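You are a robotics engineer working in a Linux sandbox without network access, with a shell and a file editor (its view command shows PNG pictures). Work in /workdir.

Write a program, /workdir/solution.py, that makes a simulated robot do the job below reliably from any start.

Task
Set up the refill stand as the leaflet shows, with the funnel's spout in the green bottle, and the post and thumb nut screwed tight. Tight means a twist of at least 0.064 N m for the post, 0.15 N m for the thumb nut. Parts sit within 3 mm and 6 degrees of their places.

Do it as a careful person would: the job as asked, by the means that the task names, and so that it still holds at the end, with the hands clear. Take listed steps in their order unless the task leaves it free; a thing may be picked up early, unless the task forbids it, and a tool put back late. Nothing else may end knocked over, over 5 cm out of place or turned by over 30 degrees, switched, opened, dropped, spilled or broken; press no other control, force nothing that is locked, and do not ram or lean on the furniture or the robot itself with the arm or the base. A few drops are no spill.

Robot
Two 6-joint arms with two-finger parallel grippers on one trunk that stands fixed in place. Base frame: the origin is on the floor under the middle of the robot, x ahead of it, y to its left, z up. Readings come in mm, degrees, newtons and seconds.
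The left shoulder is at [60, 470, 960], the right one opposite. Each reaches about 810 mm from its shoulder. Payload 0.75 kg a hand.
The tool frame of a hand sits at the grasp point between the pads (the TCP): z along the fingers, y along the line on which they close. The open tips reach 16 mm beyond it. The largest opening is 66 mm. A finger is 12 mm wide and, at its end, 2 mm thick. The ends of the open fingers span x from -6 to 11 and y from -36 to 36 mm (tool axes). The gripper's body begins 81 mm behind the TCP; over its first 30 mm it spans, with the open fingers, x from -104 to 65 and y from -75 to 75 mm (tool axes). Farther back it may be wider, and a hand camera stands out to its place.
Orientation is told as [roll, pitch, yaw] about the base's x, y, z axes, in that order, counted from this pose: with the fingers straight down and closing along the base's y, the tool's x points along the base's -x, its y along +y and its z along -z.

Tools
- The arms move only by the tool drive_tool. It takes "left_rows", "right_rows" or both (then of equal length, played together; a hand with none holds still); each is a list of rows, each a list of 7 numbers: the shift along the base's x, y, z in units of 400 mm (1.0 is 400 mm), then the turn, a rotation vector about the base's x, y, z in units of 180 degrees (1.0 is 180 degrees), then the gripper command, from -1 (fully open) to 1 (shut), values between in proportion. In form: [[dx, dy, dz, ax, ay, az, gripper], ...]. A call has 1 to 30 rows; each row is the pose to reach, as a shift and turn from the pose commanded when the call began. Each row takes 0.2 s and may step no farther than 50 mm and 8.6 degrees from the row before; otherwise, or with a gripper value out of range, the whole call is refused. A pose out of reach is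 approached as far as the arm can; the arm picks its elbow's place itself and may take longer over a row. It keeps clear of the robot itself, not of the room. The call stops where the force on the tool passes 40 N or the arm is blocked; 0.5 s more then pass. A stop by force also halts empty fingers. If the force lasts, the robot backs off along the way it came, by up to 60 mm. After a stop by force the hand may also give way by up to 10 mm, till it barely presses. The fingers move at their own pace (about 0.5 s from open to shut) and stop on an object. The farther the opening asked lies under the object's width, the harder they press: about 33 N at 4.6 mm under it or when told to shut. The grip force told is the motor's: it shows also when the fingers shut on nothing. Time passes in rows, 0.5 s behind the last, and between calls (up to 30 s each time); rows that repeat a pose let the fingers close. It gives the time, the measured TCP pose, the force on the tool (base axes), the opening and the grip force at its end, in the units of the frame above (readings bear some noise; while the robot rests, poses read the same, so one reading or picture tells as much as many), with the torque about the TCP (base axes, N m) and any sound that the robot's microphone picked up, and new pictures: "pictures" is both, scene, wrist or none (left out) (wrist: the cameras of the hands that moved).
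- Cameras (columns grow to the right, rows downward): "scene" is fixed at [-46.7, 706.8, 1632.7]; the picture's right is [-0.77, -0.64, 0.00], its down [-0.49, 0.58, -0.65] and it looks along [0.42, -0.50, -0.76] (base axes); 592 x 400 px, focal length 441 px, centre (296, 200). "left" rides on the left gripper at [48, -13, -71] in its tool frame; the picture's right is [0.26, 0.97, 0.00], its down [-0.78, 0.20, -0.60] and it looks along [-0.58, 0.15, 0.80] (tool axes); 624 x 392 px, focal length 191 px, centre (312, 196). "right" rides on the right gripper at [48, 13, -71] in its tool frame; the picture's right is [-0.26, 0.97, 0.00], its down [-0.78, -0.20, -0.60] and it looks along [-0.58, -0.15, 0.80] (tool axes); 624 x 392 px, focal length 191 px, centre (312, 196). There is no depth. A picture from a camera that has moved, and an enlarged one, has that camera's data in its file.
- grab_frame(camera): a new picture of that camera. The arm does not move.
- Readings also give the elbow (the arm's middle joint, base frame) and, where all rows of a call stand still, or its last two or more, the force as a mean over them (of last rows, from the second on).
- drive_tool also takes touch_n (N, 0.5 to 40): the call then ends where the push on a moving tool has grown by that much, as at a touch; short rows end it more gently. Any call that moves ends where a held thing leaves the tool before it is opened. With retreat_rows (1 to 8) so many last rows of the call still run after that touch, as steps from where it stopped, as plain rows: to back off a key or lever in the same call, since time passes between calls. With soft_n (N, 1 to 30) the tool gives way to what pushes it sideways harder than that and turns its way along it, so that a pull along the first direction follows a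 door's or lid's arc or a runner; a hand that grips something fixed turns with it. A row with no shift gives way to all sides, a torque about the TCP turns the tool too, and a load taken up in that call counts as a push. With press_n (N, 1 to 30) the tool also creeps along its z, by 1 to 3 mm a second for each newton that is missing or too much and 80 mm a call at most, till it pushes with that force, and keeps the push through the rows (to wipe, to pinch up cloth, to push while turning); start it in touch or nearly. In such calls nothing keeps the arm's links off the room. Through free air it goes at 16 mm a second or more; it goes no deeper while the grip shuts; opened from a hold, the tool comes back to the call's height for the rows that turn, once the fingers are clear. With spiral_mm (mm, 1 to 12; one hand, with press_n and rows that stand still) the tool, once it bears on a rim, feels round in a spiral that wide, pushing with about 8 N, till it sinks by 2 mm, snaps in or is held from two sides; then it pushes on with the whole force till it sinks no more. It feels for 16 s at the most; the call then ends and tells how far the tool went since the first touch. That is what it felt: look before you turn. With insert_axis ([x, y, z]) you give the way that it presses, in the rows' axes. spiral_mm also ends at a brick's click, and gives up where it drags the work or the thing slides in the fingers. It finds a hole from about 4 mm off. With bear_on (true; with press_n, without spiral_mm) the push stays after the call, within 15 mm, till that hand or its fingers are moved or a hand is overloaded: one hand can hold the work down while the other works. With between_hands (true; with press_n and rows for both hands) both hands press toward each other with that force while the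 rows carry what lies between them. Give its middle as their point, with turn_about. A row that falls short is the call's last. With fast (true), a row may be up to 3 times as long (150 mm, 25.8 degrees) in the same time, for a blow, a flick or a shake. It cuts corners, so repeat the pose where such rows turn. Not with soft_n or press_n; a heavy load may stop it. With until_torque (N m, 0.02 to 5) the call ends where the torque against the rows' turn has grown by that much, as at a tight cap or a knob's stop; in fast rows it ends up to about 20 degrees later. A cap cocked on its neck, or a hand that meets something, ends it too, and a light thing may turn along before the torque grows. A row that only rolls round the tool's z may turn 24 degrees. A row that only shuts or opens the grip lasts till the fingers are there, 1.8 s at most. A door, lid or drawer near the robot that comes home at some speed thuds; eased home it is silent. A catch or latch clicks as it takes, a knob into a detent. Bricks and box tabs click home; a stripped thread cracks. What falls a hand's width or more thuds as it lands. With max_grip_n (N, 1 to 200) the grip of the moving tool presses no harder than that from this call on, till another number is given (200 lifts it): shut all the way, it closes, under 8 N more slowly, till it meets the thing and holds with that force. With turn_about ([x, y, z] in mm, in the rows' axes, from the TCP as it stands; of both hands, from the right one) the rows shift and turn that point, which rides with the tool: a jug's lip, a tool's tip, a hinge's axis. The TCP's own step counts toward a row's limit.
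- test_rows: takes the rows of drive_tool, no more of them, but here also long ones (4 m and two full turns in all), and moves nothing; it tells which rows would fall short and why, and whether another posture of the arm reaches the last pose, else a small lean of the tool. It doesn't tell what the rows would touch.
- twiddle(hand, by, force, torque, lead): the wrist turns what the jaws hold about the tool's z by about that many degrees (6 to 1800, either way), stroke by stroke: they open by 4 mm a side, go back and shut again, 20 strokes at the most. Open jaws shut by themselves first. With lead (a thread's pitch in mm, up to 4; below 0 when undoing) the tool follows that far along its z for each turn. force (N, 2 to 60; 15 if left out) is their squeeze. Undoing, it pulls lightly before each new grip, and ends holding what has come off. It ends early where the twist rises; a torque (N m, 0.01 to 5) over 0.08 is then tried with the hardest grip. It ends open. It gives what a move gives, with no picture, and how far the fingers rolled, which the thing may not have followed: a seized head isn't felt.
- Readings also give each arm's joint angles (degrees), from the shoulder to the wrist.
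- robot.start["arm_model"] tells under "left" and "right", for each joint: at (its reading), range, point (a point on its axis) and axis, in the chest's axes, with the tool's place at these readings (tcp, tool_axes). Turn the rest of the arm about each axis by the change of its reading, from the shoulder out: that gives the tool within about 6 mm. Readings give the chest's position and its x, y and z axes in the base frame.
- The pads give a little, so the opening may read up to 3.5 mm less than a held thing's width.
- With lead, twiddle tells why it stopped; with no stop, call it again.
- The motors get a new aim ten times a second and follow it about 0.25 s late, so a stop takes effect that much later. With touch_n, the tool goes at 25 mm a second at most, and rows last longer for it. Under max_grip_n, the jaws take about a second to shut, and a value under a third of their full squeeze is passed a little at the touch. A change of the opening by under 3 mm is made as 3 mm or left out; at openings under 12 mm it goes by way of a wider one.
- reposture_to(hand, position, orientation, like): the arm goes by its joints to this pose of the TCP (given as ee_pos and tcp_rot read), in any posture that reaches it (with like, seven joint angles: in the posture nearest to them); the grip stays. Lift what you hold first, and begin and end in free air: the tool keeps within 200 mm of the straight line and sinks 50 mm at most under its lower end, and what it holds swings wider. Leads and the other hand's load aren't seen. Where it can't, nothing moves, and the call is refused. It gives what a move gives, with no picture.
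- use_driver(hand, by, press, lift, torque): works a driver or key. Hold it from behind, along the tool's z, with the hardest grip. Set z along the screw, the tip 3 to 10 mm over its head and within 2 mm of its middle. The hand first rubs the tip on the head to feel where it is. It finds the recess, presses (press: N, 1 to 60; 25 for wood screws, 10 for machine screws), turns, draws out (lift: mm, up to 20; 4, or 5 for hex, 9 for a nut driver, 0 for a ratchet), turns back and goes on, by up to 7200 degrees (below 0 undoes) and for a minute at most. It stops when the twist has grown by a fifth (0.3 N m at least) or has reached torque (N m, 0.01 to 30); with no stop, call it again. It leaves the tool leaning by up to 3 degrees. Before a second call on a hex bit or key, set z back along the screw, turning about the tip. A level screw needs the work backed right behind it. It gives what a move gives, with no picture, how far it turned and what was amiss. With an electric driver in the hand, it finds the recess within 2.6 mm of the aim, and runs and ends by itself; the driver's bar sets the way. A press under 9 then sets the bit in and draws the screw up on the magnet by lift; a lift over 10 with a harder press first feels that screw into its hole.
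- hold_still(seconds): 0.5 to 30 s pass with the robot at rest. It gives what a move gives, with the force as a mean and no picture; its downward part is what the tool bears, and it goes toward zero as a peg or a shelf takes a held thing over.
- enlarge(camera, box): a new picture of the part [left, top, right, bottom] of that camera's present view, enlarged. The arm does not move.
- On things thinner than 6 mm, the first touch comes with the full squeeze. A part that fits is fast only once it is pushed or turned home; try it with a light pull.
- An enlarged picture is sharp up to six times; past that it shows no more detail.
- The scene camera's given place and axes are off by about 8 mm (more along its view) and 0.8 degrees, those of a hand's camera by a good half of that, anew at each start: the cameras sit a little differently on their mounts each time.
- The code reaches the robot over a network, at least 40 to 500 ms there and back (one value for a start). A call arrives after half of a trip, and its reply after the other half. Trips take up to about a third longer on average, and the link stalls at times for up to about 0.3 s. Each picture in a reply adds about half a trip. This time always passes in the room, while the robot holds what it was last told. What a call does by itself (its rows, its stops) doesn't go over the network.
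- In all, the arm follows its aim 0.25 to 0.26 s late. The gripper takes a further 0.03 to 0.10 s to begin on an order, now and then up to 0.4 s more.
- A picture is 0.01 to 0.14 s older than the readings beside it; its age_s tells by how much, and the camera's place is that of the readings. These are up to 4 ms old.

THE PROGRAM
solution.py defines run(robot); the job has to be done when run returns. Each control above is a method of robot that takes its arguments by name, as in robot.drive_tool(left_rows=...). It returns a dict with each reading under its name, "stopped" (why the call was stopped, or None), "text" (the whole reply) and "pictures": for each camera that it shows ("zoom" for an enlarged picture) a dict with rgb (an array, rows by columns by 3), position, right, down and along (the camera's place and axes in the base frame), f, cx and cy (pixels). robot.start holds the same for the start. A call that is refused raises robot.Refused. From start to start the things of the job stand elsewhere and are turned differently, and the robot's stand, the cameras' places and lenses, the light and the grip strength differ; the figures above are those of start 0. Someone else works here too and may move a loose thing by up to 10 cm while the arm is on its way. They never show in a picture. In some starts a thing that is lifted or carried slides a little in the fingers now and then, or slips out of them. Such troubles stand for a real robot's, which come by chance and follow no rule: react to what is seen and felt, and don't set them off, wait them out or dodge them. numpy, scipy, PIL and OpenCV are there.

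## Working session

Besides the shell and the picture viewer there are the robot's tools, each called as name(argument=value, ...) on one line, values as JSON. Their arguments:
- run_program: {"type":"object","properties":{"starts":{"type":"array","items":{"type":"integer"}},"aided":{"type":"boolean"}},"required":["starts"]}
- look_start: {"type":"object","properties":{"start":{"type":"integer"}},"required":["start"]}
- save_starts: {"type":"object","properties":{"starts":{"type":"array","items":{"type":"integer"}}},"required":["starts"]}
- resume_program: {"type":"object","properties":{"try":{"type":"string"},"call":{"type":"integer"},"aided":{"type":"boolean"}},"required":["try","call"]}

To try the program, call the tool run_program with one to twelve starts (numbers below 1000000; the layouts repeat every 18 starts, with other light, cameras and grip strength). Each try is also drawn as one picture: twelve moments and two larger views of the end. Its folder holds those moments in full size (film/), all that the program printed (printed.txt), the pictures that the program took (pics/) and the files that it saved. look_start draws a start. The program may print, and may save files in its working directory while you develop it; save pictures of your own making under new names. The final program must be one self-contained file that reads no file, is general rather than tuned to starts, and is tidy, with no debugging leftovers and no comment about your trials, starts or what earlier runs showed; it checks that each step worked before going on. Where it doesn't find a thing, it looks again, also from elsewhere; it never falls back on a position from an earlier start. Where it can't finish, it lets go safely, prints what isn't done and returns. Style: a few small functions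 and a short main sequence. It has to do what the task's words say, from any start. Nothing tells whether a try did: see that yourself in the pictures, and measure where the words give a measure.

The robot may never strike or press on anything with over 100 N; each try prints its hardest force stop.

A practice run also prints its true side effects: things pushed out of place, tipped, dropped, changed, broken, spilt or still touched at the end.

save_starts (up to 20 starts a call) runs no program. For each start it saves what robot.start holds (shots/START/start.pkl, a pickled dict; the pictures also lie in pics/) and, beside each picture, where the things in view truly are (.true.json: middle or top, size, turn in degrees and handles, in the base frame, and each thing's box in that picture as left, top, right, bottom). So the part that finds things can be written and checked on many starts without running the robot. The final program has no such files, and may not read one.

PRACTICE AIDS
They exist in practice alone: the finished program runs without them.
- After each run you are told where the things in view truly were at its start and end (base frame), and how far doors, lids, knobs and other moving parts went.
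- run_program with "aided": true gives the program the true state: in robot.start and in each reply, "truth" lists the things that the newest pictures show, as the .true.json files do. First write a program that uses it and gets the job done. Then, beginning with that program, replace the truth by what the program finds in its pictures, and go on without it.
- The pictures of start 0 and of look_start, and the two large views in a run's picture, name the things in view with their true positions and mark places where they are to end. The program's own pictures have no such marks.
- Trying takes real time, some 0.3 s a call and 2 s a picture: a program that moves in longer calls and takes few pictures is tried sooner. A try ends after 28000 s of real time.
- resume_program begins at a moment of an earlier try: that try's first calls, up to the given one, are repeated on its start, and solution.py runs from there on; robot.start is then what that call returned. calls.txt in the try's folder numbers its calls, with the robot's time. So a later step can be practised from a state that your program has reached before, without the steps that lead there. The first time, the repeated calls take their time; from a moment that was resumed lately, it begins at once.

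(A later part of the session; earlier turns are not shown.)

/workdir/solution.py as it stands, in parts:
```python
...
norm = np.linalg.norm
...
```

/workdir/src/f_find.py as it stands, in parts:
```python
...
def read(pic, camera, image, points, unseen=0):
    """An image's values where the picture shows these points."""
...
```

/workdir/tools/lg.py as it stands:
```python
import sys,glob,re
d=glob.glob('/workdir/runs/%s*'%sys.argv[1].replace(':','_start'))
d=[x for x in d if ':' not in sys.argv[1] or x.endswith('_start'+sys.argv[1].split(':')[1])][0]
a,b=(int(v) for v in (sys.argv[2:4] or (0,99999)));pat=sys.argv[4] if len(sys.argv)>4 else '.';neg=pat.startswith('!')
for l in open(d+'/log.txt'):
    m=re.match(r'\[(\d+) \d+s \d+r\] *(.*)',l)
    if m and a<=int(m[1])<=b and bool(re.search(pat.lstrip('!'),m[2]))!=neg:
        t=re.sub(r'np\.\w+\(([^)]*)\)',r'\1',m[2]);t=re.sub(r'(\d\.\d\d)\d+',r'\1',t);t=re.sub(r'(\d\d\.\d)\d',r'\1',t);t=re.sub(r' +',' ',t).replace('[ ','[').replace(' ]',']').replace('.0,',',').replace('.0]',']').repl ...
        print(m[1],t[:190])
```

run_program(starts=[178,179,180,181,182,183,184,185,186,187,188,189])

```text
start 178: the program ran to its end; ended at 1198 s after 904 calls; force stops 0; side effects: none; picture: runs/062_start178/film.png
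truly, at the start (base frame, mm): stand foot middle [378.0, -69.0, 765.0], turned 17.0 degrees; spacer sleeve middle [417.0, -333.0, 815.0], turned -89.0 degrees; ring arm middle [352.0, -247.0, 771.0], turned -91.0 degrees; bottle cup middle [331.0, 291.0, 766.0], turned 8.0 degrees; refill bottle middle [421.0, 15.0, 780.0], turned -165.0 degrees; funnel middle [271.0, 170.0, 798.0], turned -2.0 degrees; strainer middle [295.0, 59.0, 765.0], turned -109.0 degrees; funnel lid middle [423.0, 258.0, 770.0], turned 71.0 degrees; post middle [416.0, -233.0, 839.0], turned -89.0 degrees; thumb nut middle [341.0, -342.0, 763.0], turned -27.0 degrees; post board middle [352.0, -279.0, 775.0], turned -89.0 degrees; crumpled wet wipe middle [594.0, -226.0, 762.0], its own corners [[528.0, -187.0, 778.0], [560.0, -263.0, 753.0], [630.0, -280.0, 770.0], [619.0, -183.0, 753.0]], 54% lying open; funnel board middle [350.0, 175.0, 781.0], turned -90.0 degrees; fresh wet wipe middle [640.0, -341.0, 760.0], its own corners [[564.0, -322.0, 760.0], [565.0, -360.0, 760.0], [715.0, -360.0, 760.0], [714.0, -322.0, 760.0]], 65% lying open; pack of wet wipes middle [640.0, -342.0, 759.0]; plastic basket middle [673.0, -293.0, 788.0], turned -90.0 degrees
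truly, at the end (base frame, mm): stand foot middle [362.0, -60.0, 765.0], turned 49.0 degrees; spacer sleeve middle [329.0, -97.0, 825.0], turned -99.0 degrees; ring arm middle [358.0, -65.0, 899.0], turned 48.0 degrees; bottle cup middle [380.0, -39.0, 772.0], turned 175.0 degrees; refill bottle middle [381.0, -40.0, 810.0], turned -90.0 degrees; funnel middle [382.0, -40.0, 886.0], turned -129.0 degrees; strainer middle [381.0, -39.0, 928.0], turned -72.0 degrees; funnel lid middle [382.0, -40.0, 946.0], turned -62.0 degrees; post middle [329.0, -97.0, 849.0], turned 12.0 degrees; thumb nut middle [329.0, -97.0, 921.0], turned 136.0 degrees; post board middle [351.0, -279.0, 775.0], turned -90.0 degrees; funnel board middle [350.0, 175.0, 781.0], turned -90.0 degrees
The stand is set up.

start 179: the program ran to its end; ended at 1497 s after 1009 calls; force stops 0; side effects: none; picture: runs/062_start179/film.png
truly, at the start (base frame, mm): stand foot middle [436.0, -14.0, 765.0], turned -23.0 degrees; spacer sleeve middle [448.0, -311.0, 815.0], turned -99.0 degrees; ring arm middle [315.0, -341.0, 770.0], turned -29.0 degrees; bottle cup middle [323.0, 316.0, 768.0], turned 81.0 degrees; refill bottle middle [460.0, 305.0, 802.0], turned -105.0 degrees; funnel middle [507.0, 165.0, 770.0], turned -106.0 degrees; strainer middle [352.0, 115.0, 766.0], turned 110.0 degrees; funnel lid middle [378.0, 225.0, 770.0], turned -88.0 degrees; post middle [464.0, -213.0, 839.0], turned -99.0 degrees; thumb nut middle [512.0, -189.0, 762.0], turned -86.0 degrees; post board middle [392.0, -247.0, 775.0], turned -99.0 degrees; funnel board middle [382.0, 225.0, 781.0], turned -88.0 degrees; crumpled wet wipe middle [644.0, -176.0, 762.0], its own corners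 [[578.0, -137.0, 778.0], [610.0, -213.0, 753.0], [680.0, -230.0, 770.0], [669.0, -133.0, 753.0]], 54% lying open; fresh wet wipe middle [689.0, -291.0, 760.0], its own corners [[614.0, -273.0, 760.0], [614.0, -310.0, 760.0], [764.0, -310.0, 760.0], [764.0, -272.0, 760.0]], 65% lying open; pack of wet wipes middle [690.0, -292.0, 759.0]
truly, at the end (base frame, mm): stand foot middle [395.0, -12.0, 765.0], turned 47.0 degrees; spacer sleeve middle [361.0, -49.0, 825.0], turned 3.0 degrees; ring arm middle [390.0, -17.0, 899.0], turned 46.0 degrees; bottle cup middle [414.0, 9.0, 772.0], turned -94.0 degrees; refill bottle middle [414.0, 9.0, 810.0], turned 137.0 degrees; funnel middle [415.0, 7.0, 886.0], turned 175.0 degrees; strainer middle [415.0, 6.0, 928.0], turned 158.0 degrees; funnel lid middle [415.0, 6.0, 946.0], turned -39.0 degrees; post middle [360.0, -48.0, 849.0], turned 11.0 degrees; thumb nut middle [360.0, -48.0, 921.0], turned 39.0 degrees; post board middle [391.0, -247.0, 775.0], turned -99.0 degrees; funnel board middle [381.0, 225.0, 781.0], turned -88.0 degrees
Trying again: the ring arm is not where it was.
The stand is set up.

start 180: the program ran to its end; ended at 1306 s after 1079 calls; force stops 0; side effects: none; picture: runs/062_start180/film.png
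truly, at the start (base frame, mm): stand foot middle [476.0, -77.0, 765.0], turned -34.0 degrees; spacer sleeve middle [511.0, -396.0, 815.0], turned -101.0 degrees; ring arm middle [440.0, -267.0, 771.0], turned -13.0 degrees; bottle cup middle [358.0, 284.0, 767.0], turned 124.0 degrees; refill bottle middle [444.0, 252.0, 802.0], turned 10.0 degrees; funnel middle [495.0, 86.0, 798.0], turned 38.0 degrees; strainer middle [523.0, 261.0, 766.0], turned 59.0 degrees; funnel lid middle [364.0, 83.0, 770.0], turned -75.0 degrees; post middle [531.0, -298.0, 839.0], turned -101.0 degrees; thumb nut middle [350.0, -367.0, 763.0], turned 123.0 degrees; funnel board middle [446.0, 177.0, 781.0], turned -85.0 degrees; post board middle [458.0, -330.0, 775.0], turned -101.0 degrees; refill stand leaflet middle [731.0, 195.0, 883.0], turned -80.0 degrees
truly, at the end (base frame, mm): stand foot middle [435.0, -83.0, 765.0], turned 51.0 degrees; spacer sleeve middle [403.0, -122.0, 825.0], turned -18.0 degrees; ring arm middle [431.0, -88.0, 899.0], turned 51.0 degrees; bottle cup middle [452.0, -61.0, 772.0], turned 129.0 degrees; refill bottle middle [452.0, -61.0, 810.0], turned -103.0 degrees; funnel middle [452.0, -61.0, 886.0], turned 37.0 degrees; strainer middle [451.0, -61.0, 928.0], turned 64.0 degrees; funnel lid middle [451.0, -61.0, 946.0], turned -58.0 degrees; post middle [403.0, -122.0, 849.0], turned -136.0 degrees; thumb nut middle [403.0, -122.0, 921.0], turned -6.0 degrees; post board middle [458.0, -330.0, 775.0], turned -101.0 degrees
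Trying again: the post does not go in.
The stand is set up.

start 181: the program ran to its end; ended at 1481 s after 996 calls; force stops 0; side effects: none; picture: runs/062_start181/film.png
truly, at the start (base frame, mm): stand foot middle [484.0, -81.0, 765.0], turned 158.0 degrees; spacer sleeve middle [516.0, -389.0, 815.0], turned -99.0 degrees; ring arm middle [444.0, -339.0, 771.0], turned -93.0 degrees; bottle cup middle [371.0, 215.0, 768.0], turned -91.0 degrees; refill bottle middle [480.0, 250.0, 802.0], turned 12.0 degrees; funnel middle [546.0, 91.0, 792.0], turned 68.0 degrees; strainer middle [540.0, 174.0, 766.0], turned 171.0 degrees; funnel lid middle [433.0, 155.0, 770.0], turned -91.0 degrees; post middle [532.0, -290.0, 839.0], turned -99.0 degrees; thumb nut middle [378.0, -223.0, 763.0], turned -72.0 degrees; funnel board middle [437.0, 155.0, 781.0], turned -91.0 degrees; post board middle [461.0, -324.0, 775.0], turned -99.0 degrees; crumpled wet wipe middle [694.0, -226.0, 762.0], its own corners [[628.0, -187.0, 778.0], [660.0, -263.0, 753.0], [730.0, -280.0, 770.0], [719.0, -183.0, 753.0]], 54% lying open; refill stand leaflet middle [729.0, 151.0, 883.0], turned -96.0 degrees
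truly, at the end (base frame, mm): stand foot middle [417.0, -115.0, 765.0], turned 133.0 degrees; spacer sleeve middle [451.0, -152.0, 825.0], turned 73.0 degrees; ring arm middle [421.0, -120.0, 899.0], turned 133.0 degrees; bottle cup middle [397.0, -95.0, 772.0], turned 140.0 degrees; refill bottle middle [398.0, -95.0, 810.0], turned -156.0 degrees; funnel middle [397.0, -96.0, 886.0], turned -40.0 degrees; strainer middle [398.0, -96.0, 928.0], turned -156.0 degrees; funnel lid middle [398.0, -97.0, 946.0], turned 120.0 degrees; post middle [451.0, -152.0, 849.0], turned 148.0 degrees; thumb nut middle [451.0, -152.0, 921.0], turned 11.0 degrees; post board middle [460.0, -327.0, 775.0], turned -99.0 degrees
truly, parts that move: foot talc flip lid turns from 0 (shut) to 150 (open) degrees: -0 at the start, -0 to -0 on the way, -0 at the end
Trying again: the cup is not where it was.
The stand is set up.

start 182: the program ran to its end; ended at 1161 s after 904 calls; force stops 0; side effects: none; picture: runs/062_start182/film.png
truly, at the start (base frame, mm): stand foot middle [392.0, -19.0, 765.0], turned -180.0 degrees; spacer sleeve middle [480.0, -275.0, 815.0], turned -87.0 degrees; ring arm middle [342.0, -280.0, 771.0], turned 99.0 degrees; bottle cup middle [326.0, 374.0, 768.0], turned -87.0 degrees; refill bottle middle [400.0, 364.0, 802.0], turned -177.0 degrees; funnel middle [472.0, 256.0, 798.0], turned 82.0 degrees; strainer middle [317.0, 188.0, 766.0], turned -34.0 degrees; funnel lid middle [483.0, 159.0, 769.0], turned -29.0 degrees; post middle [476.0, -175.0, 839.0], turned -87.0 degrees; thumb nut middle [316.0, -175.0, 763.0], turned -110.0 degrees; post board middle [413.0, -223.0, 775.0], turned -87.0 degrees; funnel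 board middle [377.0, 273.0, 781.0], turned -93.0 degrees; crumpled wet wipe middle [644.0, -126.0, 762.0], its own corners [[578.0, -87.0, 778.0], [610.0, -163.0, 753.0], [680.0, -180.0, 770.0], [669.0, -83.0, 753.0]], 54% lying open; refill stand leaflet middle [671.0, 287.0, 883.0], turned -94.0 degrees
truly, at the end (base frame, mm): stand foot middle [343.0, -57.0, 765.0], turned 163.0 degrees; spacer sleeve middle [392.0, -72.0, 825.0], turned 16.0 degrees; ring arm middle [350.0, -59.0, 899.0], turned 162.0 degrees; bottle cup middle [317.0, -50.0, 772.0], turned 139.0 degrees; refill bottle middle [317.0, -50.0, 810.0], turned -146.0 degrees; funnel middle [317.0, -49.0, 886.0], turned 132.0 degrees; strainer middle [317.0, -49.0, 928.0], turned 167.0 degrees; funnel lid middle [317.0, -49.0, 946.0], turned -47.0 degrees; thumb nut middle [391.0, -72.0, 921.0], turned -106.0 degrees; funnel board middle [377.0, 273.0, 781.0], turned -93.0 degrees; post board middle [412.0, -226.0, 775.0], turned -88.0 degrees
truly, parts that move: hand lotion flip lid turns from 0 (shut) to 150 (open) degrees: -0 at the start, -0 to -0 on the way, -0 at the end
Trying again: the right arm stopped in row 5 (right hand): the held thing left the tool.
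Trying again: the right arm stopped in row 5 (right hand): the held thing left the tool.
The stand is set up.

start 183: the program ran to its end; ended at 1134 s after 820 calls; force stops 0; side effects: none; picture: runs/062_start183/film.png
truly, at the start (base frame, mm): stand foot middle [296.0, -90.0, 765.0], turned 168.0 degrees; spacer sleeve middle [363.0, -364.0, 815.0], turned -84.0 degrees; ring arm middle [285.0, -246.0, 771.0], turned 82.0 degrees; bottle cup middle [247.0, 281.0, 767.0], turned -167.0 degrees; refill bottle middle [326.0, 208.0, 802.0], turned -74.0 degrees; funnel middle [362.0, 78.0, 798.0], turned -116.0 degrees; strainer middle [267.0, 83.0, 766.0], turned 137.0 degrees; funnel lid middle [241.0, 194.0, 770.0], turned 82.0 degrees; post middle [352.0, -265.0, 839.0], turned -84.0 degrees; thumb nut middle [272.0, -406.0, 763.0], turned 124.0 degrees; funnel board middle [280.0, 171.0, 781.0], turned -84.0 degrees; refill stand leaflet middle [583.0, 141.0, 883.0], turned -85.0 degrees; post board middle [292.0, -317.0, 775.0], turned -84.0 degrees; crumpled wet wipe middle [544.0, -226.0, 762.0], its own corners [[478.0, -187.0, 778.0], [510.0, -263.0, 753.0], [580.0, -280.0, 770.0], [569.0, -183.0, 753.0]], 54% lying open; fresh wet wipe middle [589.0, -341.0, 760.0], its own corners [[514.0, -323.0, 760.0], [514.0, -360.0, 760.0], [664.0, -360.0, 760.0], [664.0, -322.0, 760.0]], 65% lying open; pack of wet wipes middle [590.0, -342.0, 759.0]
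truly, at the end (base frame, mm): stand foot middle [298.0, -91.0, 765.0], turned 167.0 degrees; spacer sleeve middle [347.0, -102.0, 825.0], turned 82.0 degrees; ring arm middle [304.0, -93.0, 899.0], turned 168.0 degrees; bottle cup middle [271.0, -86.0, 772.0], turned -73.0 degrees; refill bottle middle [271.0, -86.0, 810.0], turned 37.0 degrees; funnel middle [271.0, -86.0, 886.0], turned -124.0 degrees; strainer middle [271.0, -86.0, 928.0], turned 133.0 degrees; funnel lid middle [272.0, -87.0, 946.0], turned 159.0 degrees; post middle [347.0, -102.0, 849.0], turned -14.0 degrees; thumb nut middle [346.0, -102.0, 921.0], turned 33.0 degrees; post board middle [292.0, -317.0, 775.0], turned -84.0 degrees; funnel board middle [280.0, 171.0, 781.0], turned -84.0 degrees
truly, parts that move: elbow rub flip lid turns from 0 (shut) to 150 (open) degrees: -0 at the start, -0 to -0 on the way, -0 at the end; night lotion flip lid turns from 0 (shut) to 150 (open) degrees: -0 at the start, -0 to -0 on the way, -0 at the end
The stand is set up.

start 184: the program ran to its end; ended at 1062 s after 833 calls; force stops 0; side effects: none; picture: runs/062_start184/film.png
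truly, at the start (base frame, mm): stand foot middle [462.0, -84.0, 765.0], turned 41.0 degrees; spacer sleeve middle [500.0, -361.0, 815.0], turned -90.0 degrees; ring arm middle [395.0, -384.0, 771.0], turned 100.0 degrees; bottle cup middle [346.0, 281.0, 768.0], turned -90.0 degrees; refill bottle middle [430.0, 270.0, 802.0], turned -113.0 degrees; funnel middle [524.0, 119.0, 771.0], turned -67.0 degrees; strainer middle [337.0, 131.0, 766.0], turned -90.0 degrees; funnel lid middle [400.0, 189.0, 770.0], turned -90.0 degrees; post middle [500.0, -261.0, 839.0], turned -90.0 degrees; thumb nut middle [348.0, -248.0, 763.0], turned 85.0 degrees; funnel board middle [404.0, 189.0, 781.0], turned -90.0 degrees; post board middle [435.0, -307.0, 775.0], turned -90.0 degrees; refill stand leaflet middle [753.0, 172.0, 883.0], turned -90.0 degrees
truly, at the end (base frame, mm): stand foot middle [447.0, -69.0, 765.0], turned 47.0 degrees; spacer sleeve middle [413.0, -106.0, 825.0], turned -55.0 degrees; ring arm middle [443.0, -74.0, 899.0], turned 46.0 degrees; bottle cup middle [467.0, -49.0, 772.0], turned 146.0 degrees; refill bottle middle [467.0, -49.0, 810.0], turned 76.0 degrees; funnel middle [466.0, -49.0, 886.0], turned -93.0 degrees; strainer middle [466.0, -49.0, 928.0], turned -156.0 degrees; funnel lid middle [465.0, -49.0, 946.0], turned -153.0 degrees; post middle [413.0, -105.0, 849.0], turned 174.0 degrees; thumb nut middle [413.0, -105.0, 921.0], turned -47.0 degrees; post board middle [435.0, -307.0, 775.0], turned -90.0 degrees
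truly, parts that move: hand lotion flip lid turns from 0 (shut) to 150 (open) degrees: -0 at the start, -0 to -0 on the way, -0 at the end
The stand is set up.

start 185: the program ran to its end; ended at 1088 s after 809 calls; force stops 0; side effects: none; picture: runs/062_start185/film.png
truly, at the start (base frame, mm): stand foot middle [398.0, -156.0, 765.0], turned 98.0 degrees; spacer sleeve middle [428.0, -443.0, 815.0], turned -94.0 degrees; ring arm middle [272.0, -489.0, 770.0], turned -84.0 degrees; bottle cup middle [296.0, 172.0, 768.0], turned -107.0 degrees; refill bottle middle [398.0, 243.0, 769.0], turned -2.0 degrees; funnel middle [474.0, 13.0, 770.0], turned -108.0 degrees; strainer middle [281.0, -31.0, 766.0], turned -94.0 degrees; funnel lid middle [351.0, 76.0, 770.0], turned -91.0 degrees; post middle [434.0, -343.0, 839.0], turned -94.0 degrees; thumb nut middle [349.0, -383.0, 763.0], turned 112.0 degrees; funnel board middle [354.0, 76.0, 781.0], turned -91.0 degrees; post board middle [366.0, -384.0, 775.0], turned -94.0 degrees; refill stand leaflet middle [627.0, 69.0, 883.0], turned -87.0 degrees; crumpled wet wipe middle [594.0, -326.0, 762.0], its own corners [[528.0, -287.0, 778.0], [560.0, -363.0, 753.0], [630.0, -380.0, 770.0], [619.0, -283.0, 753.0]], 54% lying open
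truly, at the end (base frame, mm): stand foot middle [331.0, -168.0, 765.0], turned 97.0 degrees; spacer sleeve middle [337.0, -218.0, 825.0], turned 4.0 degrees; ring arm middle [332.0, -175.0, 899.0], turned 96.0 degrees; bottle cup middle [328.0, -141.0, 772.0], turned -38.0 degrees; refill bottle middle [328.0, -141.0, 810.0], turned -161.0 degrees; funnel middle [328.0, -141.0, 886.0], turned -154.0 degrees; strainer middle [328.0, -141.0, 928.0], turned -88.0 degrees; funnel lid middle [329.0, -141.0, 946.0], turned -179.0 degrees; post middle [337.0, -218.0, 849.0], turned 137.0 degrees; thumb nut middle [337.0, -218.0, 921.0], turned -136.0 degrees; post board middle [366.0, -384.0, 775.0], turned -94.0 degrees
truly, parts that move: night lotion flip lid turns from 0 (shut) to 150 (open) degrees: -0 at the start, -0 to -0 on the way, -0 at the end; elbow rub flip lid turns from 0 (shut) to 150 (open) degrees: -0 at the start, -0 to -0 on the way, -0 at the end; hand lotion flip lid turns from 0 (shut) to 150 (open) degrees: -0 at the start, -0 to -0 on the way, -0 at the end
The stand is set up.

start 186: the program ran to its end; ended at 1193 s after 821 calls; force stops 0; side effects: none; picture: runs/062_start186/film.png
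truly, at the start (base frame, mm): stand foot middle [364.0, -51.0, 765.0], turned 91.0 degrees; spacer sleeve middle [421.0, -344.0, 815.0], turned -81.0 degrees; ring arm middle [302.0, -418.0, 769.0], turned -40.0 degrees; bottle cup middle [280.0, 263.0, 768.0], turned 48.0 degrees; refill bottle middle [501.0, 253.0, 769.0], turned 84.0 degrees; funnel middle [409.0, 163.0, 798.0], turned 128.0 degrees; strainer middle [243.0, 137.0, 766.0], turned 92.0 degrees; funnel lid middle [319.0, 177.0, 770.0], turned -93.0 degrees; post middle [406.0, -245.0, 839.0], turned -81.0 degrees; thumb nut middle [255.0, -247.0, 763.0], turned 34.0 degrees; funnel board middle [323.0, 177.0, 781.0], turned -93.0 degrees; post board middle [348.0, -299.0, 775.0], turned -81.0 degrees; refill stand leaflet middle [629.0, 109.0, 883.0], turned -98.0 degrees; crumpled wet wipe middle [594.0, -226.0, 762.0], its own corners [[528.0, -187.0, 778.0], [560.0, -263.0, 753.0], [630.0, -280.0, 770.0], [619.0, -183.0, 753.0]], 54% lying open; fresh wet wipe middle [639.0, -341.0, 760.0], its own corners [[564.0, -323.0, 760.0], [564.0, -360.0, 760.0], [714.0, -360.0, 760.0], [714.0, -322.0, 760.0]], 65% lying open; pack of wet wipes middle [640.0, -342.0, 759.0]
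truly, at the end (base frame, mm): stand foot middle [364.0, -53.0, 765.0], turned 90.0 degrees; spacer sleeve middle [365.0, -103.0, 825.0], turned 73.0 degrees; ring arm middle [364.0, -59.0, 899.0], turned 90.0 degrees; bottle cup middle [364.0, -25.0, 772.0], turned -61.0 degrees; refill bottle middle [365.0, -25.0, 810.0], turned -107.0 degrees; funnel middle [364.0, -25.0, 886.0], turned 66.0 degrees; strainer middle [364.0, -25.0, 928.0], turned -175.0 degrees; funnel lid middle [365.0, -26.0, 946.0], turned 157.0 degrees; post middle [364.0, -103.0, 849.0], turned -38.0 degrees; thumb nut middle [364.0, -103.0, 921.0], turned -78.0 degrees; post board middle [348.0, -299.0, 775.0], turned -82.0 degrees; funnel board middle [323.0, 177.0, 781.0], turned -93.0 degrees
The stand is set up.

start 187: the program ran to its end; ended at 1285 s after 1012 calls; force stops 0; side effects: none; picture: runs/062_start187/film.png
truly, at the start (base frame, mm): stand foot middle [491.0, -38.0, 765.0], turned 31.0 degrees; spacer sleeve middle [558.0, -328.0, 815.0], turned -89.0 degrees; ring arm middle [456.0, -349.0, 771.0], turned -172.0 degrees; bottle cup middle [433.0, 317.0, 768.0], turned 169.0 degrees; refill bottle middle [512.0, 332.0, 802.0], turned 34.0 degrees; funnel middle [561.0, 135.0, 798.0], turned -158.0 degrees; strainer middle [403.0, 114.0, 765.0], turned 91.0 degrees; funnel lid middle [481.0, 231.0, 770.0], turned -86.0 degrees; post middle [556.0, -228.0, 839.0], turned -89.0 degrees; thumb nut middle [392.0, -178.0, 762.0], turned 5.0 degrees; post board middle [492.0, -274.0, 775.0], turned -89.0 degrees; funnel board middle [485.0, 231.0, 781.0], turned -86.0 degrees
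truly, at the end (base frame, mm): stand foot middle [456.0, -67.0, 765.0], turned 49.0 degrees; spacer sleeve middle [424.0, -104.0, 825.0], turned 18.0 degrees; ring arm middle [452.0, -72.0, 899.0], turned 49.0 degrees; bottle cup middle [475.0, -45.0, 772.0], turned 22.0 degrees; refill bottle middle [475.0, -44.0, 810.0], turned 37.0 degrees; funnel middle [475.0, -47.0, 886.0], turned 112.0 degrees; strainer middle [474.0, -46.0, 928.0], turned -173.0 degrees; funnel lid middle [474.0, -46.0, 946.0], turned -171.0 degrees; post middle [423.0, -104.0, 849.0], turned 38.0 degrees; thumb nut middle [423.0, -104.0, 921.0], turned 84.0 degrees; post board middle [491.0, -274.0, 775.0], turned -89.0 degrees
truly, parts that move: hand lotion flip lid turns from 0 (shut) to 150 (open) degrees: -0 at the start, -0 to -0 on the way, -0 at the end; foot talc flip lid turns from 0 (shut) to 150 (open) degrees: -0 at the start, -0 to -0 on the way, -0 at the end
Trying again: the ring arm is not where it was.
Trying again: the right arm stopped in row 6 (right hand): the held thing left the tool.
The stand is set up.

start 188: the program ran to its end; ended at 1194 s after 832 calls; force stops 0; side effects: none; picture: runs/062_start188/film.png
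truly, at the start (base frame, mm): stand foot middle [362.0, -123.0, 765.0], turned 131.0 degrees; spacer sleeve middle [414.0, -421.0, 815.0], turned -79.0 degrees; ring arm middle [337.0, -426.0, 771.0], turned 88.0 degrees; bottle cup middle [258.0, 226.0, 768.0], turned -14.0 degrees; refill bottle middle [477.0, 240.0, 769.0], turned 99.0 degrees; funnel middle [486.0, 133.0, 768.0], turned 24.0 degrees; strainer middle [322.0, 61.0, 766.0], turned -80.0 degrees; funnel lid middle [324.0, 148.0, 770.0], turned -80.0 degrees; post middle [396.0, -323.0, 839.0], turned -79.0 degrees; thumb nut middle [413.0, -373.0, 763.0], turned -153.0 degrees; funnel board middle [328.0, 149.0, 781.0], turned -80.0 degrees; refill stand leaflet middle [638.0, 105.0, 883.0], turned -92.0 degrees; post board middle [340.0, -379.0, 775.0], turned -79.0 degrees; crumpled wet wipe middle [594.0, -276.0, 762.0], its own corners [[528.0, -237.0, 778.0], [560.0, -313.0, 753.0], [630.0, -330.0, 770.0], [619.0, -233.0, 753.0]], 54% lying open
truly, at the end (base frame, mm): stand foot middle [363.0, -123.0, 765.0], turned 132.0 degrees; spacer sleeve middle [396.0, -161.0, 825.0], turned -126.0 degrees; ring arm middle [367.0, -128.0, 899.0], turned 132.0 degrees; bottle cup middle [345.0, -102.0, 772.0], turned 141.0 degrees; refill bottle middle [345.0, -103.0, 810.0], turned -65.0 degrees; funnel middle [344.0, -103.0, 886.0], turned -22.0 degrees; strainer middle [344.0, -103.0, 928.0], turned 126.0 degrees; funnel lid middle [344.0, -102.0, 946.0], turned -144.0 degrees; post middle [396.0, -160.0, 849.0], turned -141.0 degrees; thumb nut middle [396.0, -160.0, 921.0], turned 83.0 degrees; post board middle [339.0, -380.0, 775.0], turned -79.0 degrees; funnel board middle [327.0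, 149.0, 781.0], turned -80.0 degrees
truly, parts that move: night lotion flip lid turns from 0 (shut) to 150 (open) degrees: -0 at the start, -0 to -0 on the way, -0 at the end; elbow rub flip lid turns from 0 (shut) to 150 (open) degrees: -0 at the start, -0 to -0 on the way, -0 at the end; hand lotion flip lid turns from 0 (shut) to 150 (open) degrees: -0 at the start, -0 to -0 on the way, -0 at the end
The stand is set up.

start 189: the program ran to its end; ended at 1266 s after 920 calls; force stops 0; side effects: none; picture: runs/062_start189/film.png
truly, at the start (base frame, mm): stand foot middle [442.0, 4.0, 765.0], turned 23.0 degrees; spacer sleeve middle [484.0, -263.0, 815.0], turned -80.0 degrees; ring arm middle [402.0, -301.0, 771.0], turned 129.0 degrees; bottle cup middle [319.0, 319.0, 768.0], turned 95.0 degrees; refill bottle middle [497.0, 308.0, 802.0], turned -87.0 degrees; funnel middle [442.0, 223.0, 798.0], turned -155.0 degrees; strainer middle [337.0, 132.0, 766.0], turned -90.0 degrees; funnel lid middle [315.0, 223.0, 770.0], turned -89.0 degrees; post middle [467.0, -165.0, 839.0], turned -80.0 degrees; thumb nut middle [308.0, -268.0, 762.0], turned 180.0 degrees; post board middle [411.0, -220.0, 775.0], turned -80.0 degrees; funnel board middle [385.0, 223.0, 781.0], turned -96.0 degrees; crumpled wet wipe middle [644.0, -176.0, 762.0], its own corners [[578.0, -137.0, 778.0], [610.0, -213.0, 753.0], [680.0, -230.0, 770.0], [669.0, -133.0, 753.0]], 54% lying open
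truly, at the end (base frame, mm): stand foot middle [391.0, -7.0, 765.0], turned 46.0 degrees; spacer sleeve middle [356.0, -43.0, 825.0], turned 59.0 degrees; ring arm middle [387.0, -12.0, 899.0], turned 46.0 degrees; bottle cup middle [411.0, 13.0, 772.0], turned 112.0 degrees; refill bottle middle [411.0, 13.0, 810.0], turned -101.0 degrees; funnel middle [411.0, 13.0, 886.0], turned 107.0 degrees; strainer middle [412.0, 12.0, 928.0], turned 28.0 degrees; funnel lid middle [412.0, 12.0, 946.0], turned -166.0 degrees; post middle [357.0, -43.0, 849.0], turned 148.0 degrees; thumb nut middle [357.0, -43.0, 921.0], turned -25.0 degrees; funnel board middle [385.0, 223.0, 781.0], turned -96.0 degrees; post board middle [410.0, -221.0, 775.0], turned -81.0 degrees
truly, parts that move: hand lotion flip lid turns from 0 (shut) to 150 (open) degrees: -0 at the start, -0 to -0 on the way, -0 at the end
The stand is set up.
```

```bash
cd /workdir; cmp solution.py old/final_v12.py && echo "solution.py is the tested v12"; ls runs/062_start182 runs/062_start182/film | head -40; cat > t95.py <<'E'
import numpy as np
# true end states of run 062: foot (x, y, yaw), then post, cup, bottle, funnel, strainer, lid, nut (x, y), ring yaw
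R={178:((362,-60,49),(329,-97),(380,-39),(381,-40),(382,-40),(381,-39),(382,-40),(329,-97),48),
179:((395,-12,47),(360,-48),(414,9),(414,9),(415,7),(415,6),(415,6),(360,-48),46),
180:((435,-83,51),(403,-122),(452,-61),(452,-61),(452,-61),(451,-61),(451,-61),(403,-122),51),
181:((417,-115,133),(451,-152),(397,-95),(398,-95),(397,-96),(398,-96),(398,-97),(451,-152),133),
182:((343,-57,163),(np.nan,np.nan),(317,-50),(317,-50),(317,-49),(317,-49),(317,-49),(391,-72),162),
183:((298,-91,167),(347,-102),(271,-86),(271,-86),(271,-86),(271,-86),(272,-87),(346,-102),168),
184:((447,-69,47),(413,-105),(467,-49),(467,-49),(466,-49),(466,-49),(465,-49),(413,-105),46),
185:((331,-168,97),(337,-218),(328,-141),(328,-141),(328,-141),(328,-141),(329,-141),(337,-218),96),
186:((364,-53,90),(364,-103),(364,-25),(365,-25),(364,-25),(364,-25),(365,-26),(364,-103),90),
187:((456,-67,49),(423,-104),(475,-45),(475,-44),(475,-47),(474,-46),(474,-46),(423,-104),49),
188:((363,-123,132),(396,-160),(345,-102),(345,-103),(344,-103),(344,-103),(344,-102),(396,-160),132),
189:((391,-7,46),(357,-43),(411,13),(411,13),(411,13),(412,12),(412,12),(357,-43),46)}
print('start  post  nut | cup bottle funnel strainer lid (mm off axis) | ring deg')
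for s,(f,post,cup,bot,fun,st,lid,nut,ring) in R.items():
    u=np.array([np.cos(np.radians(f[2])),np.sin(np.radians(f[2]))]);stud=f[:2]-50*u;rec=f[:2]+28*u
    print(s,*['%.1f'%np.linalg.norm(p-stud) for p in (post,nut)],'|',*['%.1f'%np.linalg.norm(p-rec) for p in (cup,bot,fun,st,lid)],'|',ring-f[2])
E
python3 t95.py; python3 -c "
from PIL import Image
print(Image.open('runs/062_start182/film.png').size)"
```

```text
solution.py is the tested v12
runs/062_start182:
calls.txt
film
film.png
pics
printed.txt
solution.py

runs/062_start182/film:
00_0s.png
01_37s.png
02_100s.png
03_135s.png
04_192s.png
05_270s.png
06_379s.png
07_531s.png
08_753s.png
09_881s.png
10_1038s.png
11_1161s.png
start  post  nut | cup bottle funnel strainer lid (mm off axis) | ring deg
178 0.8 0.8 | 0.4 1.3 2.0 0.6 2.0 | -1
179 1.1 1.1 | 0.5 0.5 1.7 2.6 2.6 | -1
180 0.6 0.6 | 0.7 0.7 0.7 1.6 1.6 | 0
181 0.4 0.4 | 1.0 0.5 1.7 1.5 2.5 | 0
182 nan 0.4 | 1.4 1.4 0.8 0.8 0.8 | -1
183 0.4 0.8 | 1.3 1.3 1.3 1.3 2.6 | 1
184 0.6 0.6 | 1.0 1.0 0.5 0.5 1.2 | -1
185 0.4 0.4 | 0.9 0.9 0.9 0.9 1.6 | -1
186 0.0 0.0 | 0.0 1.0 0.0 0.0 1.4 | 0
187 0.8 0.8 | 1.1 2.0 1.3 0.4 0.4 | 0
188 0.5 0.5 | 0.8 1.1 0.9 0.9 0.3 | 0
189 0.7 0.7 | 0.6 0.6 0.6 1.9 1.9 | 0
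(1280, 1000)
```

View /workdir/runs/062_start182/film.png

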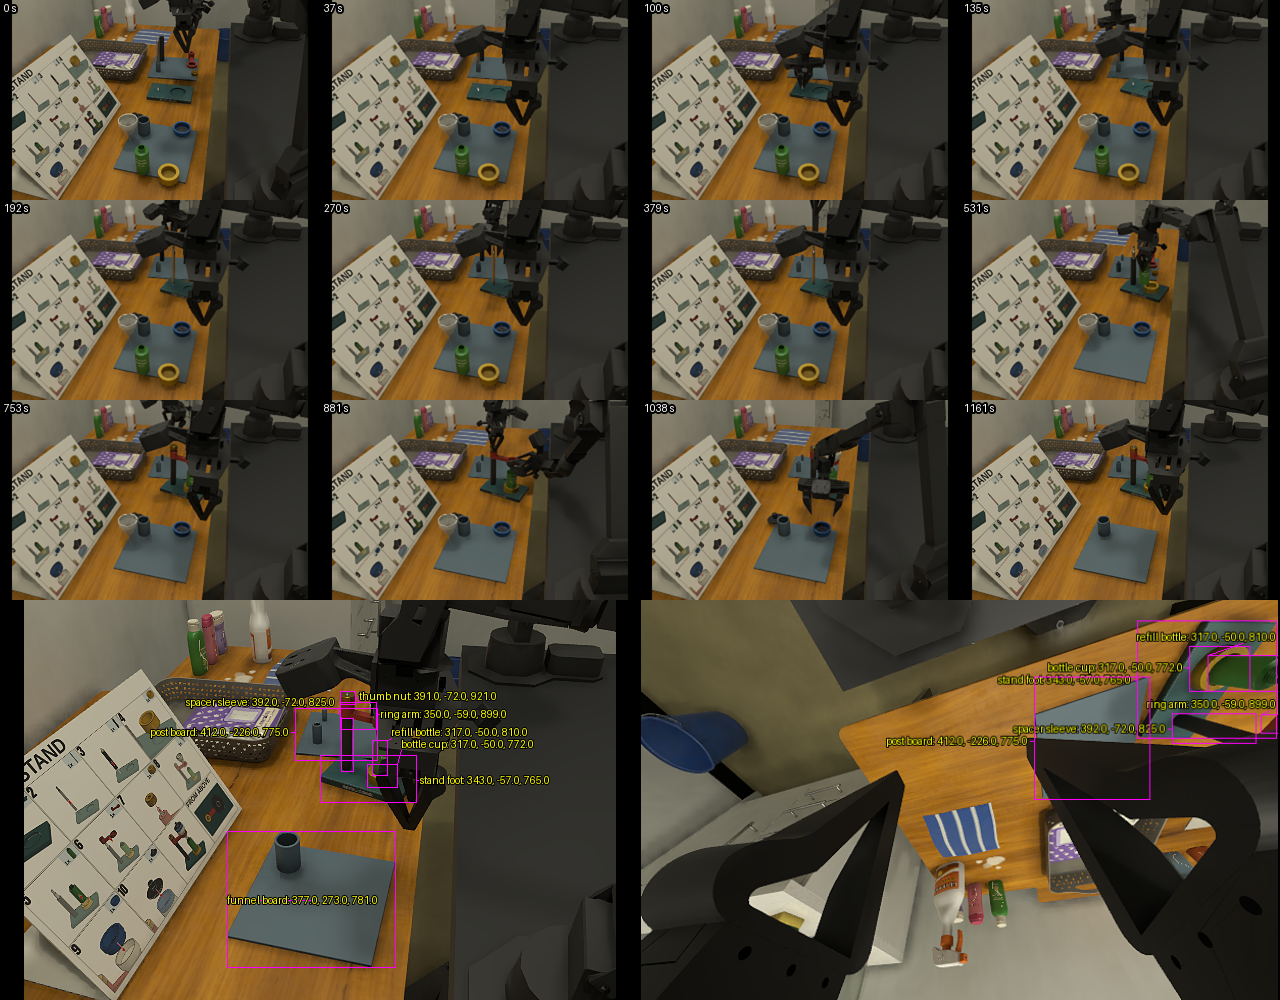

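```bash
cd /workdir; ls runs/062_start182/pics | tail -12; ls runs/062_start182/pics | wc -l; sed -n 1,5p runs/062_start182/calls.txt | cut -c1-400; grep -n -i "torque" runs/062_start182/calls.txt | cut -c1-300 | tail -12; grep -n -A22 "def tighten" solution.py; cat runs/062_start182/printed.txt
```

```text
939_zoom.json
939_zoom.png
944_left.json
944_left.png
945_zoom.json
945_zoom.png
950_right.json
950_right.png
954_right.json
954_right.png
957_right.json
957_right.png
468
1 0.8 s reposture_to
2 1.7 s reposture_to
3 2.9 s drive_tool
4 6.3 s drive_tool
5 8.3 s drive_tool
807:    def tighten(self, enough):
808-        """Turns on in small steps; true if the twist is ample, or if it is enough when the fingers slip."""
809-        felt = [0]
810-        while len(felt) < 12 and np.mean(felt[-2:]) < AMPLE:
811-            self.roll(inverse(self.side, self.sent)[5] + 7)
812-            self.pause()
813-            felt.append(self.reply[self.side + '_moment'][2])
814-        return np.mean(felt[-2:]) >= AMPLE or np.mean(felt[4:]) >= enough
815-
816-    def travel(self, T, extra=()):
817-        if all(board in self.belief for board in BOARDS):
818-            return self.must(self.play(plan_way(self, T, extra)) and np.abs(between(self.tool, T)).max() < 35)
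819-        if self.tool[2, 3] < 1000:
820-            self.must(self.line(shift(self.tool, (1040 - self.tool[2, 3]) * UP), mm=40))
821-        self.must(self.play(joint_steps(self.q, self.belief.motors_for(self.side, T))))
822-
823-    def shots(self, *spots):
824-        """A wide picture and one enlarged on each spot, a (place, radius)."""
825-        self.pause()
826-        wide = Picture(self.robot.grab_frame(camera=self.side)['pictures'][self.side], self.side, self.q)
827-        pics, camera = [wide], self.belief.camera(wide)[0]
828-        for place, radius in spots:
829-            local = apply(inv(camera), place)
Trying again: the right arm stopped in row 5 (right hand): the held thing left the tool.
Trying again: the right arm stopped in row 5 (right hand): the held thing left the tool.
The stand is set up.
```

```bash
cd /workdir; grep -n "^AMPLE\|AMPLE *=" solution.py; cat > t96.py <<'E'
import glob,cv2,numpy as np,os
ims=[]
for s in range(178,190):
    fs=sorted(glob.glob(f'runs/062_start{s}/pics/*.png'),key=lambda f:int(os.path.basename(f).split('_')[0]))
    wide=[f for f in fs if 'zoom' not in f and 'scene' not in f][-3:]
    def red(f):
        b,g,r=cv2.imread(f).astype(int).transpose(2,0,1);m=(g>1.25*r)&(g>1.5*b)&(g>35);return m.sum(),m
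    f=max(wide,key=lambda f:red(f)[0]);im=cv2.imread(f)
    c=cv2.resize(im[40:330,160:460],(400,386),interpolation=cv2.INTER_CUBIC);cv2.putText(c,str(s),(5,24),0,.8,(255,255,255),2);ims.append(c)
cv2.imwrite('v/ends062.png',np.vstack([np.hstack(ims[k:k+4]) for k in (0,4,8)]))
E
python3 t96.py
```

```text
650:AMPLE = 0.25  # a twist in N m
```

View /workdir/v/ends062.png

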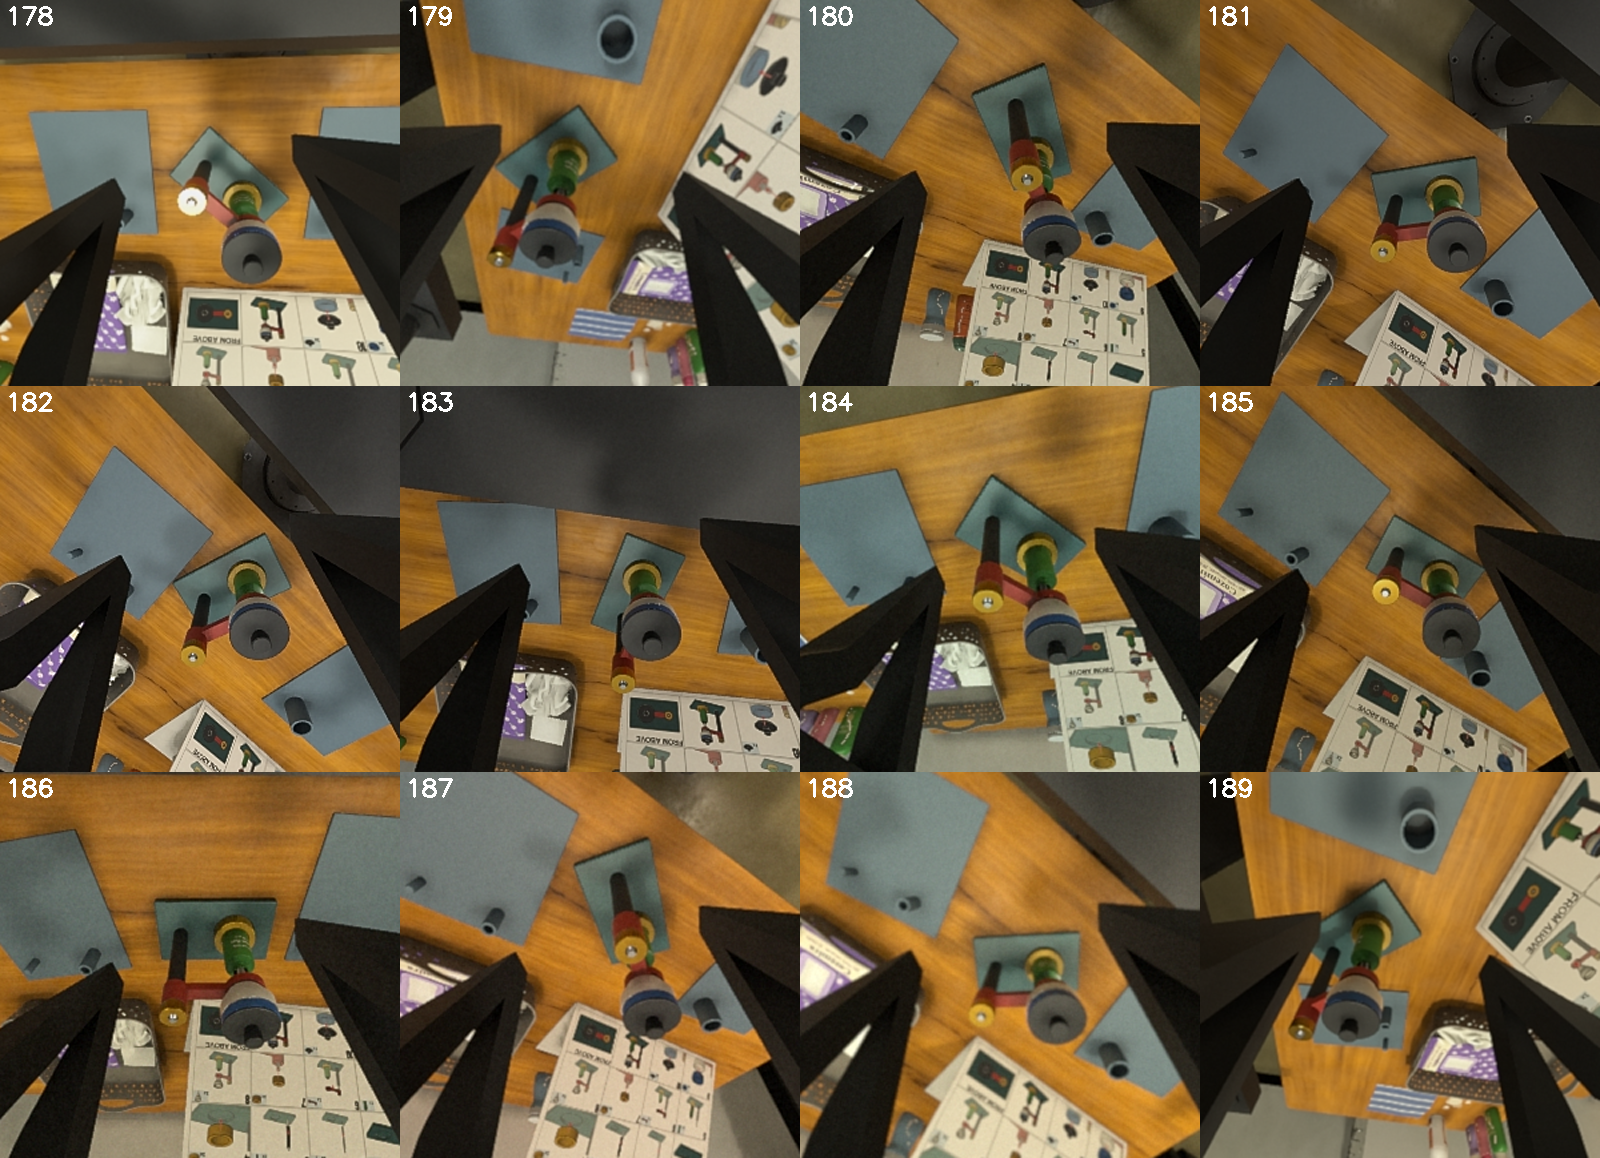

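```bash
cd /workdir; grep -n -A12 "def tighten" src/e_arm.py; python3 tools/lg.py 061:154 311 999 'stroke|felt|tight|twist|STEP'
```

```text
165:    def tighten(self, enough):
166-        """Turns on in small steps; true if the twist is ample, or if it is enough when the fingers slip."""
167-        felt = [0]
168-        while len(felt) < 12 and np.mean(felt[-2:]) < AMPLE:
169-            self.roll(inverse(self.side, self.sent)[5] + 7)
170-            self.pause()
171-            felt.append(self.reply[self.side + '_moment'][2])
172-        note('twist', np.array(felt))
173-        return np.mean(felt[-2:]) >= AMPLE or np.mean(felt[4:]) >= enough
174-
175-    def travel(self, T, extra=()):
176-        if all(board in self.belief for board in BOARDS):
177-            return self.must(self.play(plan_way(self, T, extra)) and np.abs(between(self.tool, T)).max() < 35)
312 STEP screw post
338 stroke True 149.5 [0.6 1.08 -0.] [0.01, -0.01, 0.03] [0.08 -1.47 -0.01 0.13 -0.29 0.15]
350 stroke True 149.5 [0.46 0.91 -0.] [-0.16, 0.11, 0.03] [0.08 -1.1 -0.38 0.13 -0.27 0.21]
362 stroke True 149.5 [0.32 0.95 -0.] [-0.08, 0.08, -0.01] [0.08 -1.1 -0.38 0.13 -0.27 0.24]
375 stroke False 48.6 [0.11 0.91 -0.] [-0.02, 0.05, -0.01] [0.04 -1.09 -0.36 0.13 -0.26 0.14]
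406 twist [0. 0.07 0.07 0.08 0.07 0.09 0.1 0.07 0.07 0.08 0.11 0.03]
419 stroke False -144.7 [-0.25 0.4 -0.] [-0.05, 0.04, -0.03] [0.04 -1.01 -0.58 0.13 0.01 0.14]
452 twist [0. 0.09 0.1 0.13 0.06 0.09 0.09 0.03 0.11 0.1 0.06 0.05]
```

```bash
cd /workdir; cat > t97.py <<'E'
import glob,re,numpy as np
res={'post':[], 'thumb nut':[]}
for d in sorted(glob.glob('runs/0[3-6]*_start*')):
    if int(d[5:8])<36: continue
    try: L=open(d+'/log.txt').read().splitlines()
    except Exception: continue
    cur=None;tw=[]
    for l in L:
        t=re.sub(r'^\[[^]]*\] *','',l)
        if t.startswith('STEP screw'): cur=t[11:].strip();tw=[]
        elif t.startswith('twist'): tw.append(np.array([float(v) for v in re.findall(r'-?\d+\.?\d*',t)]))
        elif t.startswith('CHECKPOINT screw') and tw and cur: res[cur].append((d[5:],tw));tw=[]
def level(f): return f[-2:].mean() if f[-2:].mean()>=.245 or len(f)<6 else f[4:].mean()
for n,rs in res.items():
    best=np.array([max(level(f) for f in tw) for _,tw in rs]);last=np.array([level(tw[-1]) for _,tw in rs])
    print(n,len(rs),'best mean pct 0/5/50/95',np.percentile(best,[0,5,50,95]).round(3),'last',np.percentile(last,[0,5,50]).round(3))
    lim=.064 if n=='post' else .15
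    print('  best below limit:',[(r[0],round(b,3)) for r,b in zip(rs,best) if b<lim])
E
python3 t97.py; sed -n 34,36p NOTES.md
```

```text
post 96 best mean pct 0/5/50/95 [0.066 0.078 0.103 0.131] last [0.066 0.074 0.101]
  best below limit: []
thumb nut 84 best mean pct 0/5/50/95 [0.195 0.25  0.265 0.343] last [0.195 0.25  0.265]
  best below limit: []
```

```bash
cd /workdir; cat >> t97.py <<'E'
rs=res['post'];allv=np.array([level(f) for _,tw in rs for f in tw])
print('single tries',len(allv),'under .05:',(allv<.05).sum(),'between .05 and .064:',((allv>=.05)&(allv<.064)).sum())
for d,tw in sorted(rs,key=lambda r:min(level(f) for f in r[1][-2:]))[:10]: print(d,[round(float(level(f)),3) for f in tw])
E
python3 t97.py | tail -11
```

```text
single tries 195 under .05: 3 between .05 and .064: 4
044_start118 [0.059, 0.081]
037_start90 [0.06, 0.088]
050_start143 [0.06, 0.066]
055_start145 [0.062, 0.116]
044_start124 [0.083, 0.066]
044_start128 [0.073, 0.066]
037_start99 [0.071, 0.079]
059_start158 [0.085, 0.071]
042_start116 [0.073, 0.133]
049_start133 [0.074, 0.077]
```

```bash
cd /workdir; cat > e.py <<'E'
from tools.sub import sub
sub('h',"'post': (4, 0.06, 0.05)","'post': (4, 0.06, 0.064)")
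E
python3 e.py; python3 tools/final.py; cp solution.py old/final_v13.py; diff old/final_v12.py solution.py
```

```text
2053 lines 102749 chars
1501c1501
< THREADS = {'post': (4, 0.06, 0.05), 'thumb nut': (7, 0.1, 0.18)}
---
> THREADS = {'post': (4, 0.06, 0.064), 'thumb nut': (7, 0.1, 0.18)}
```

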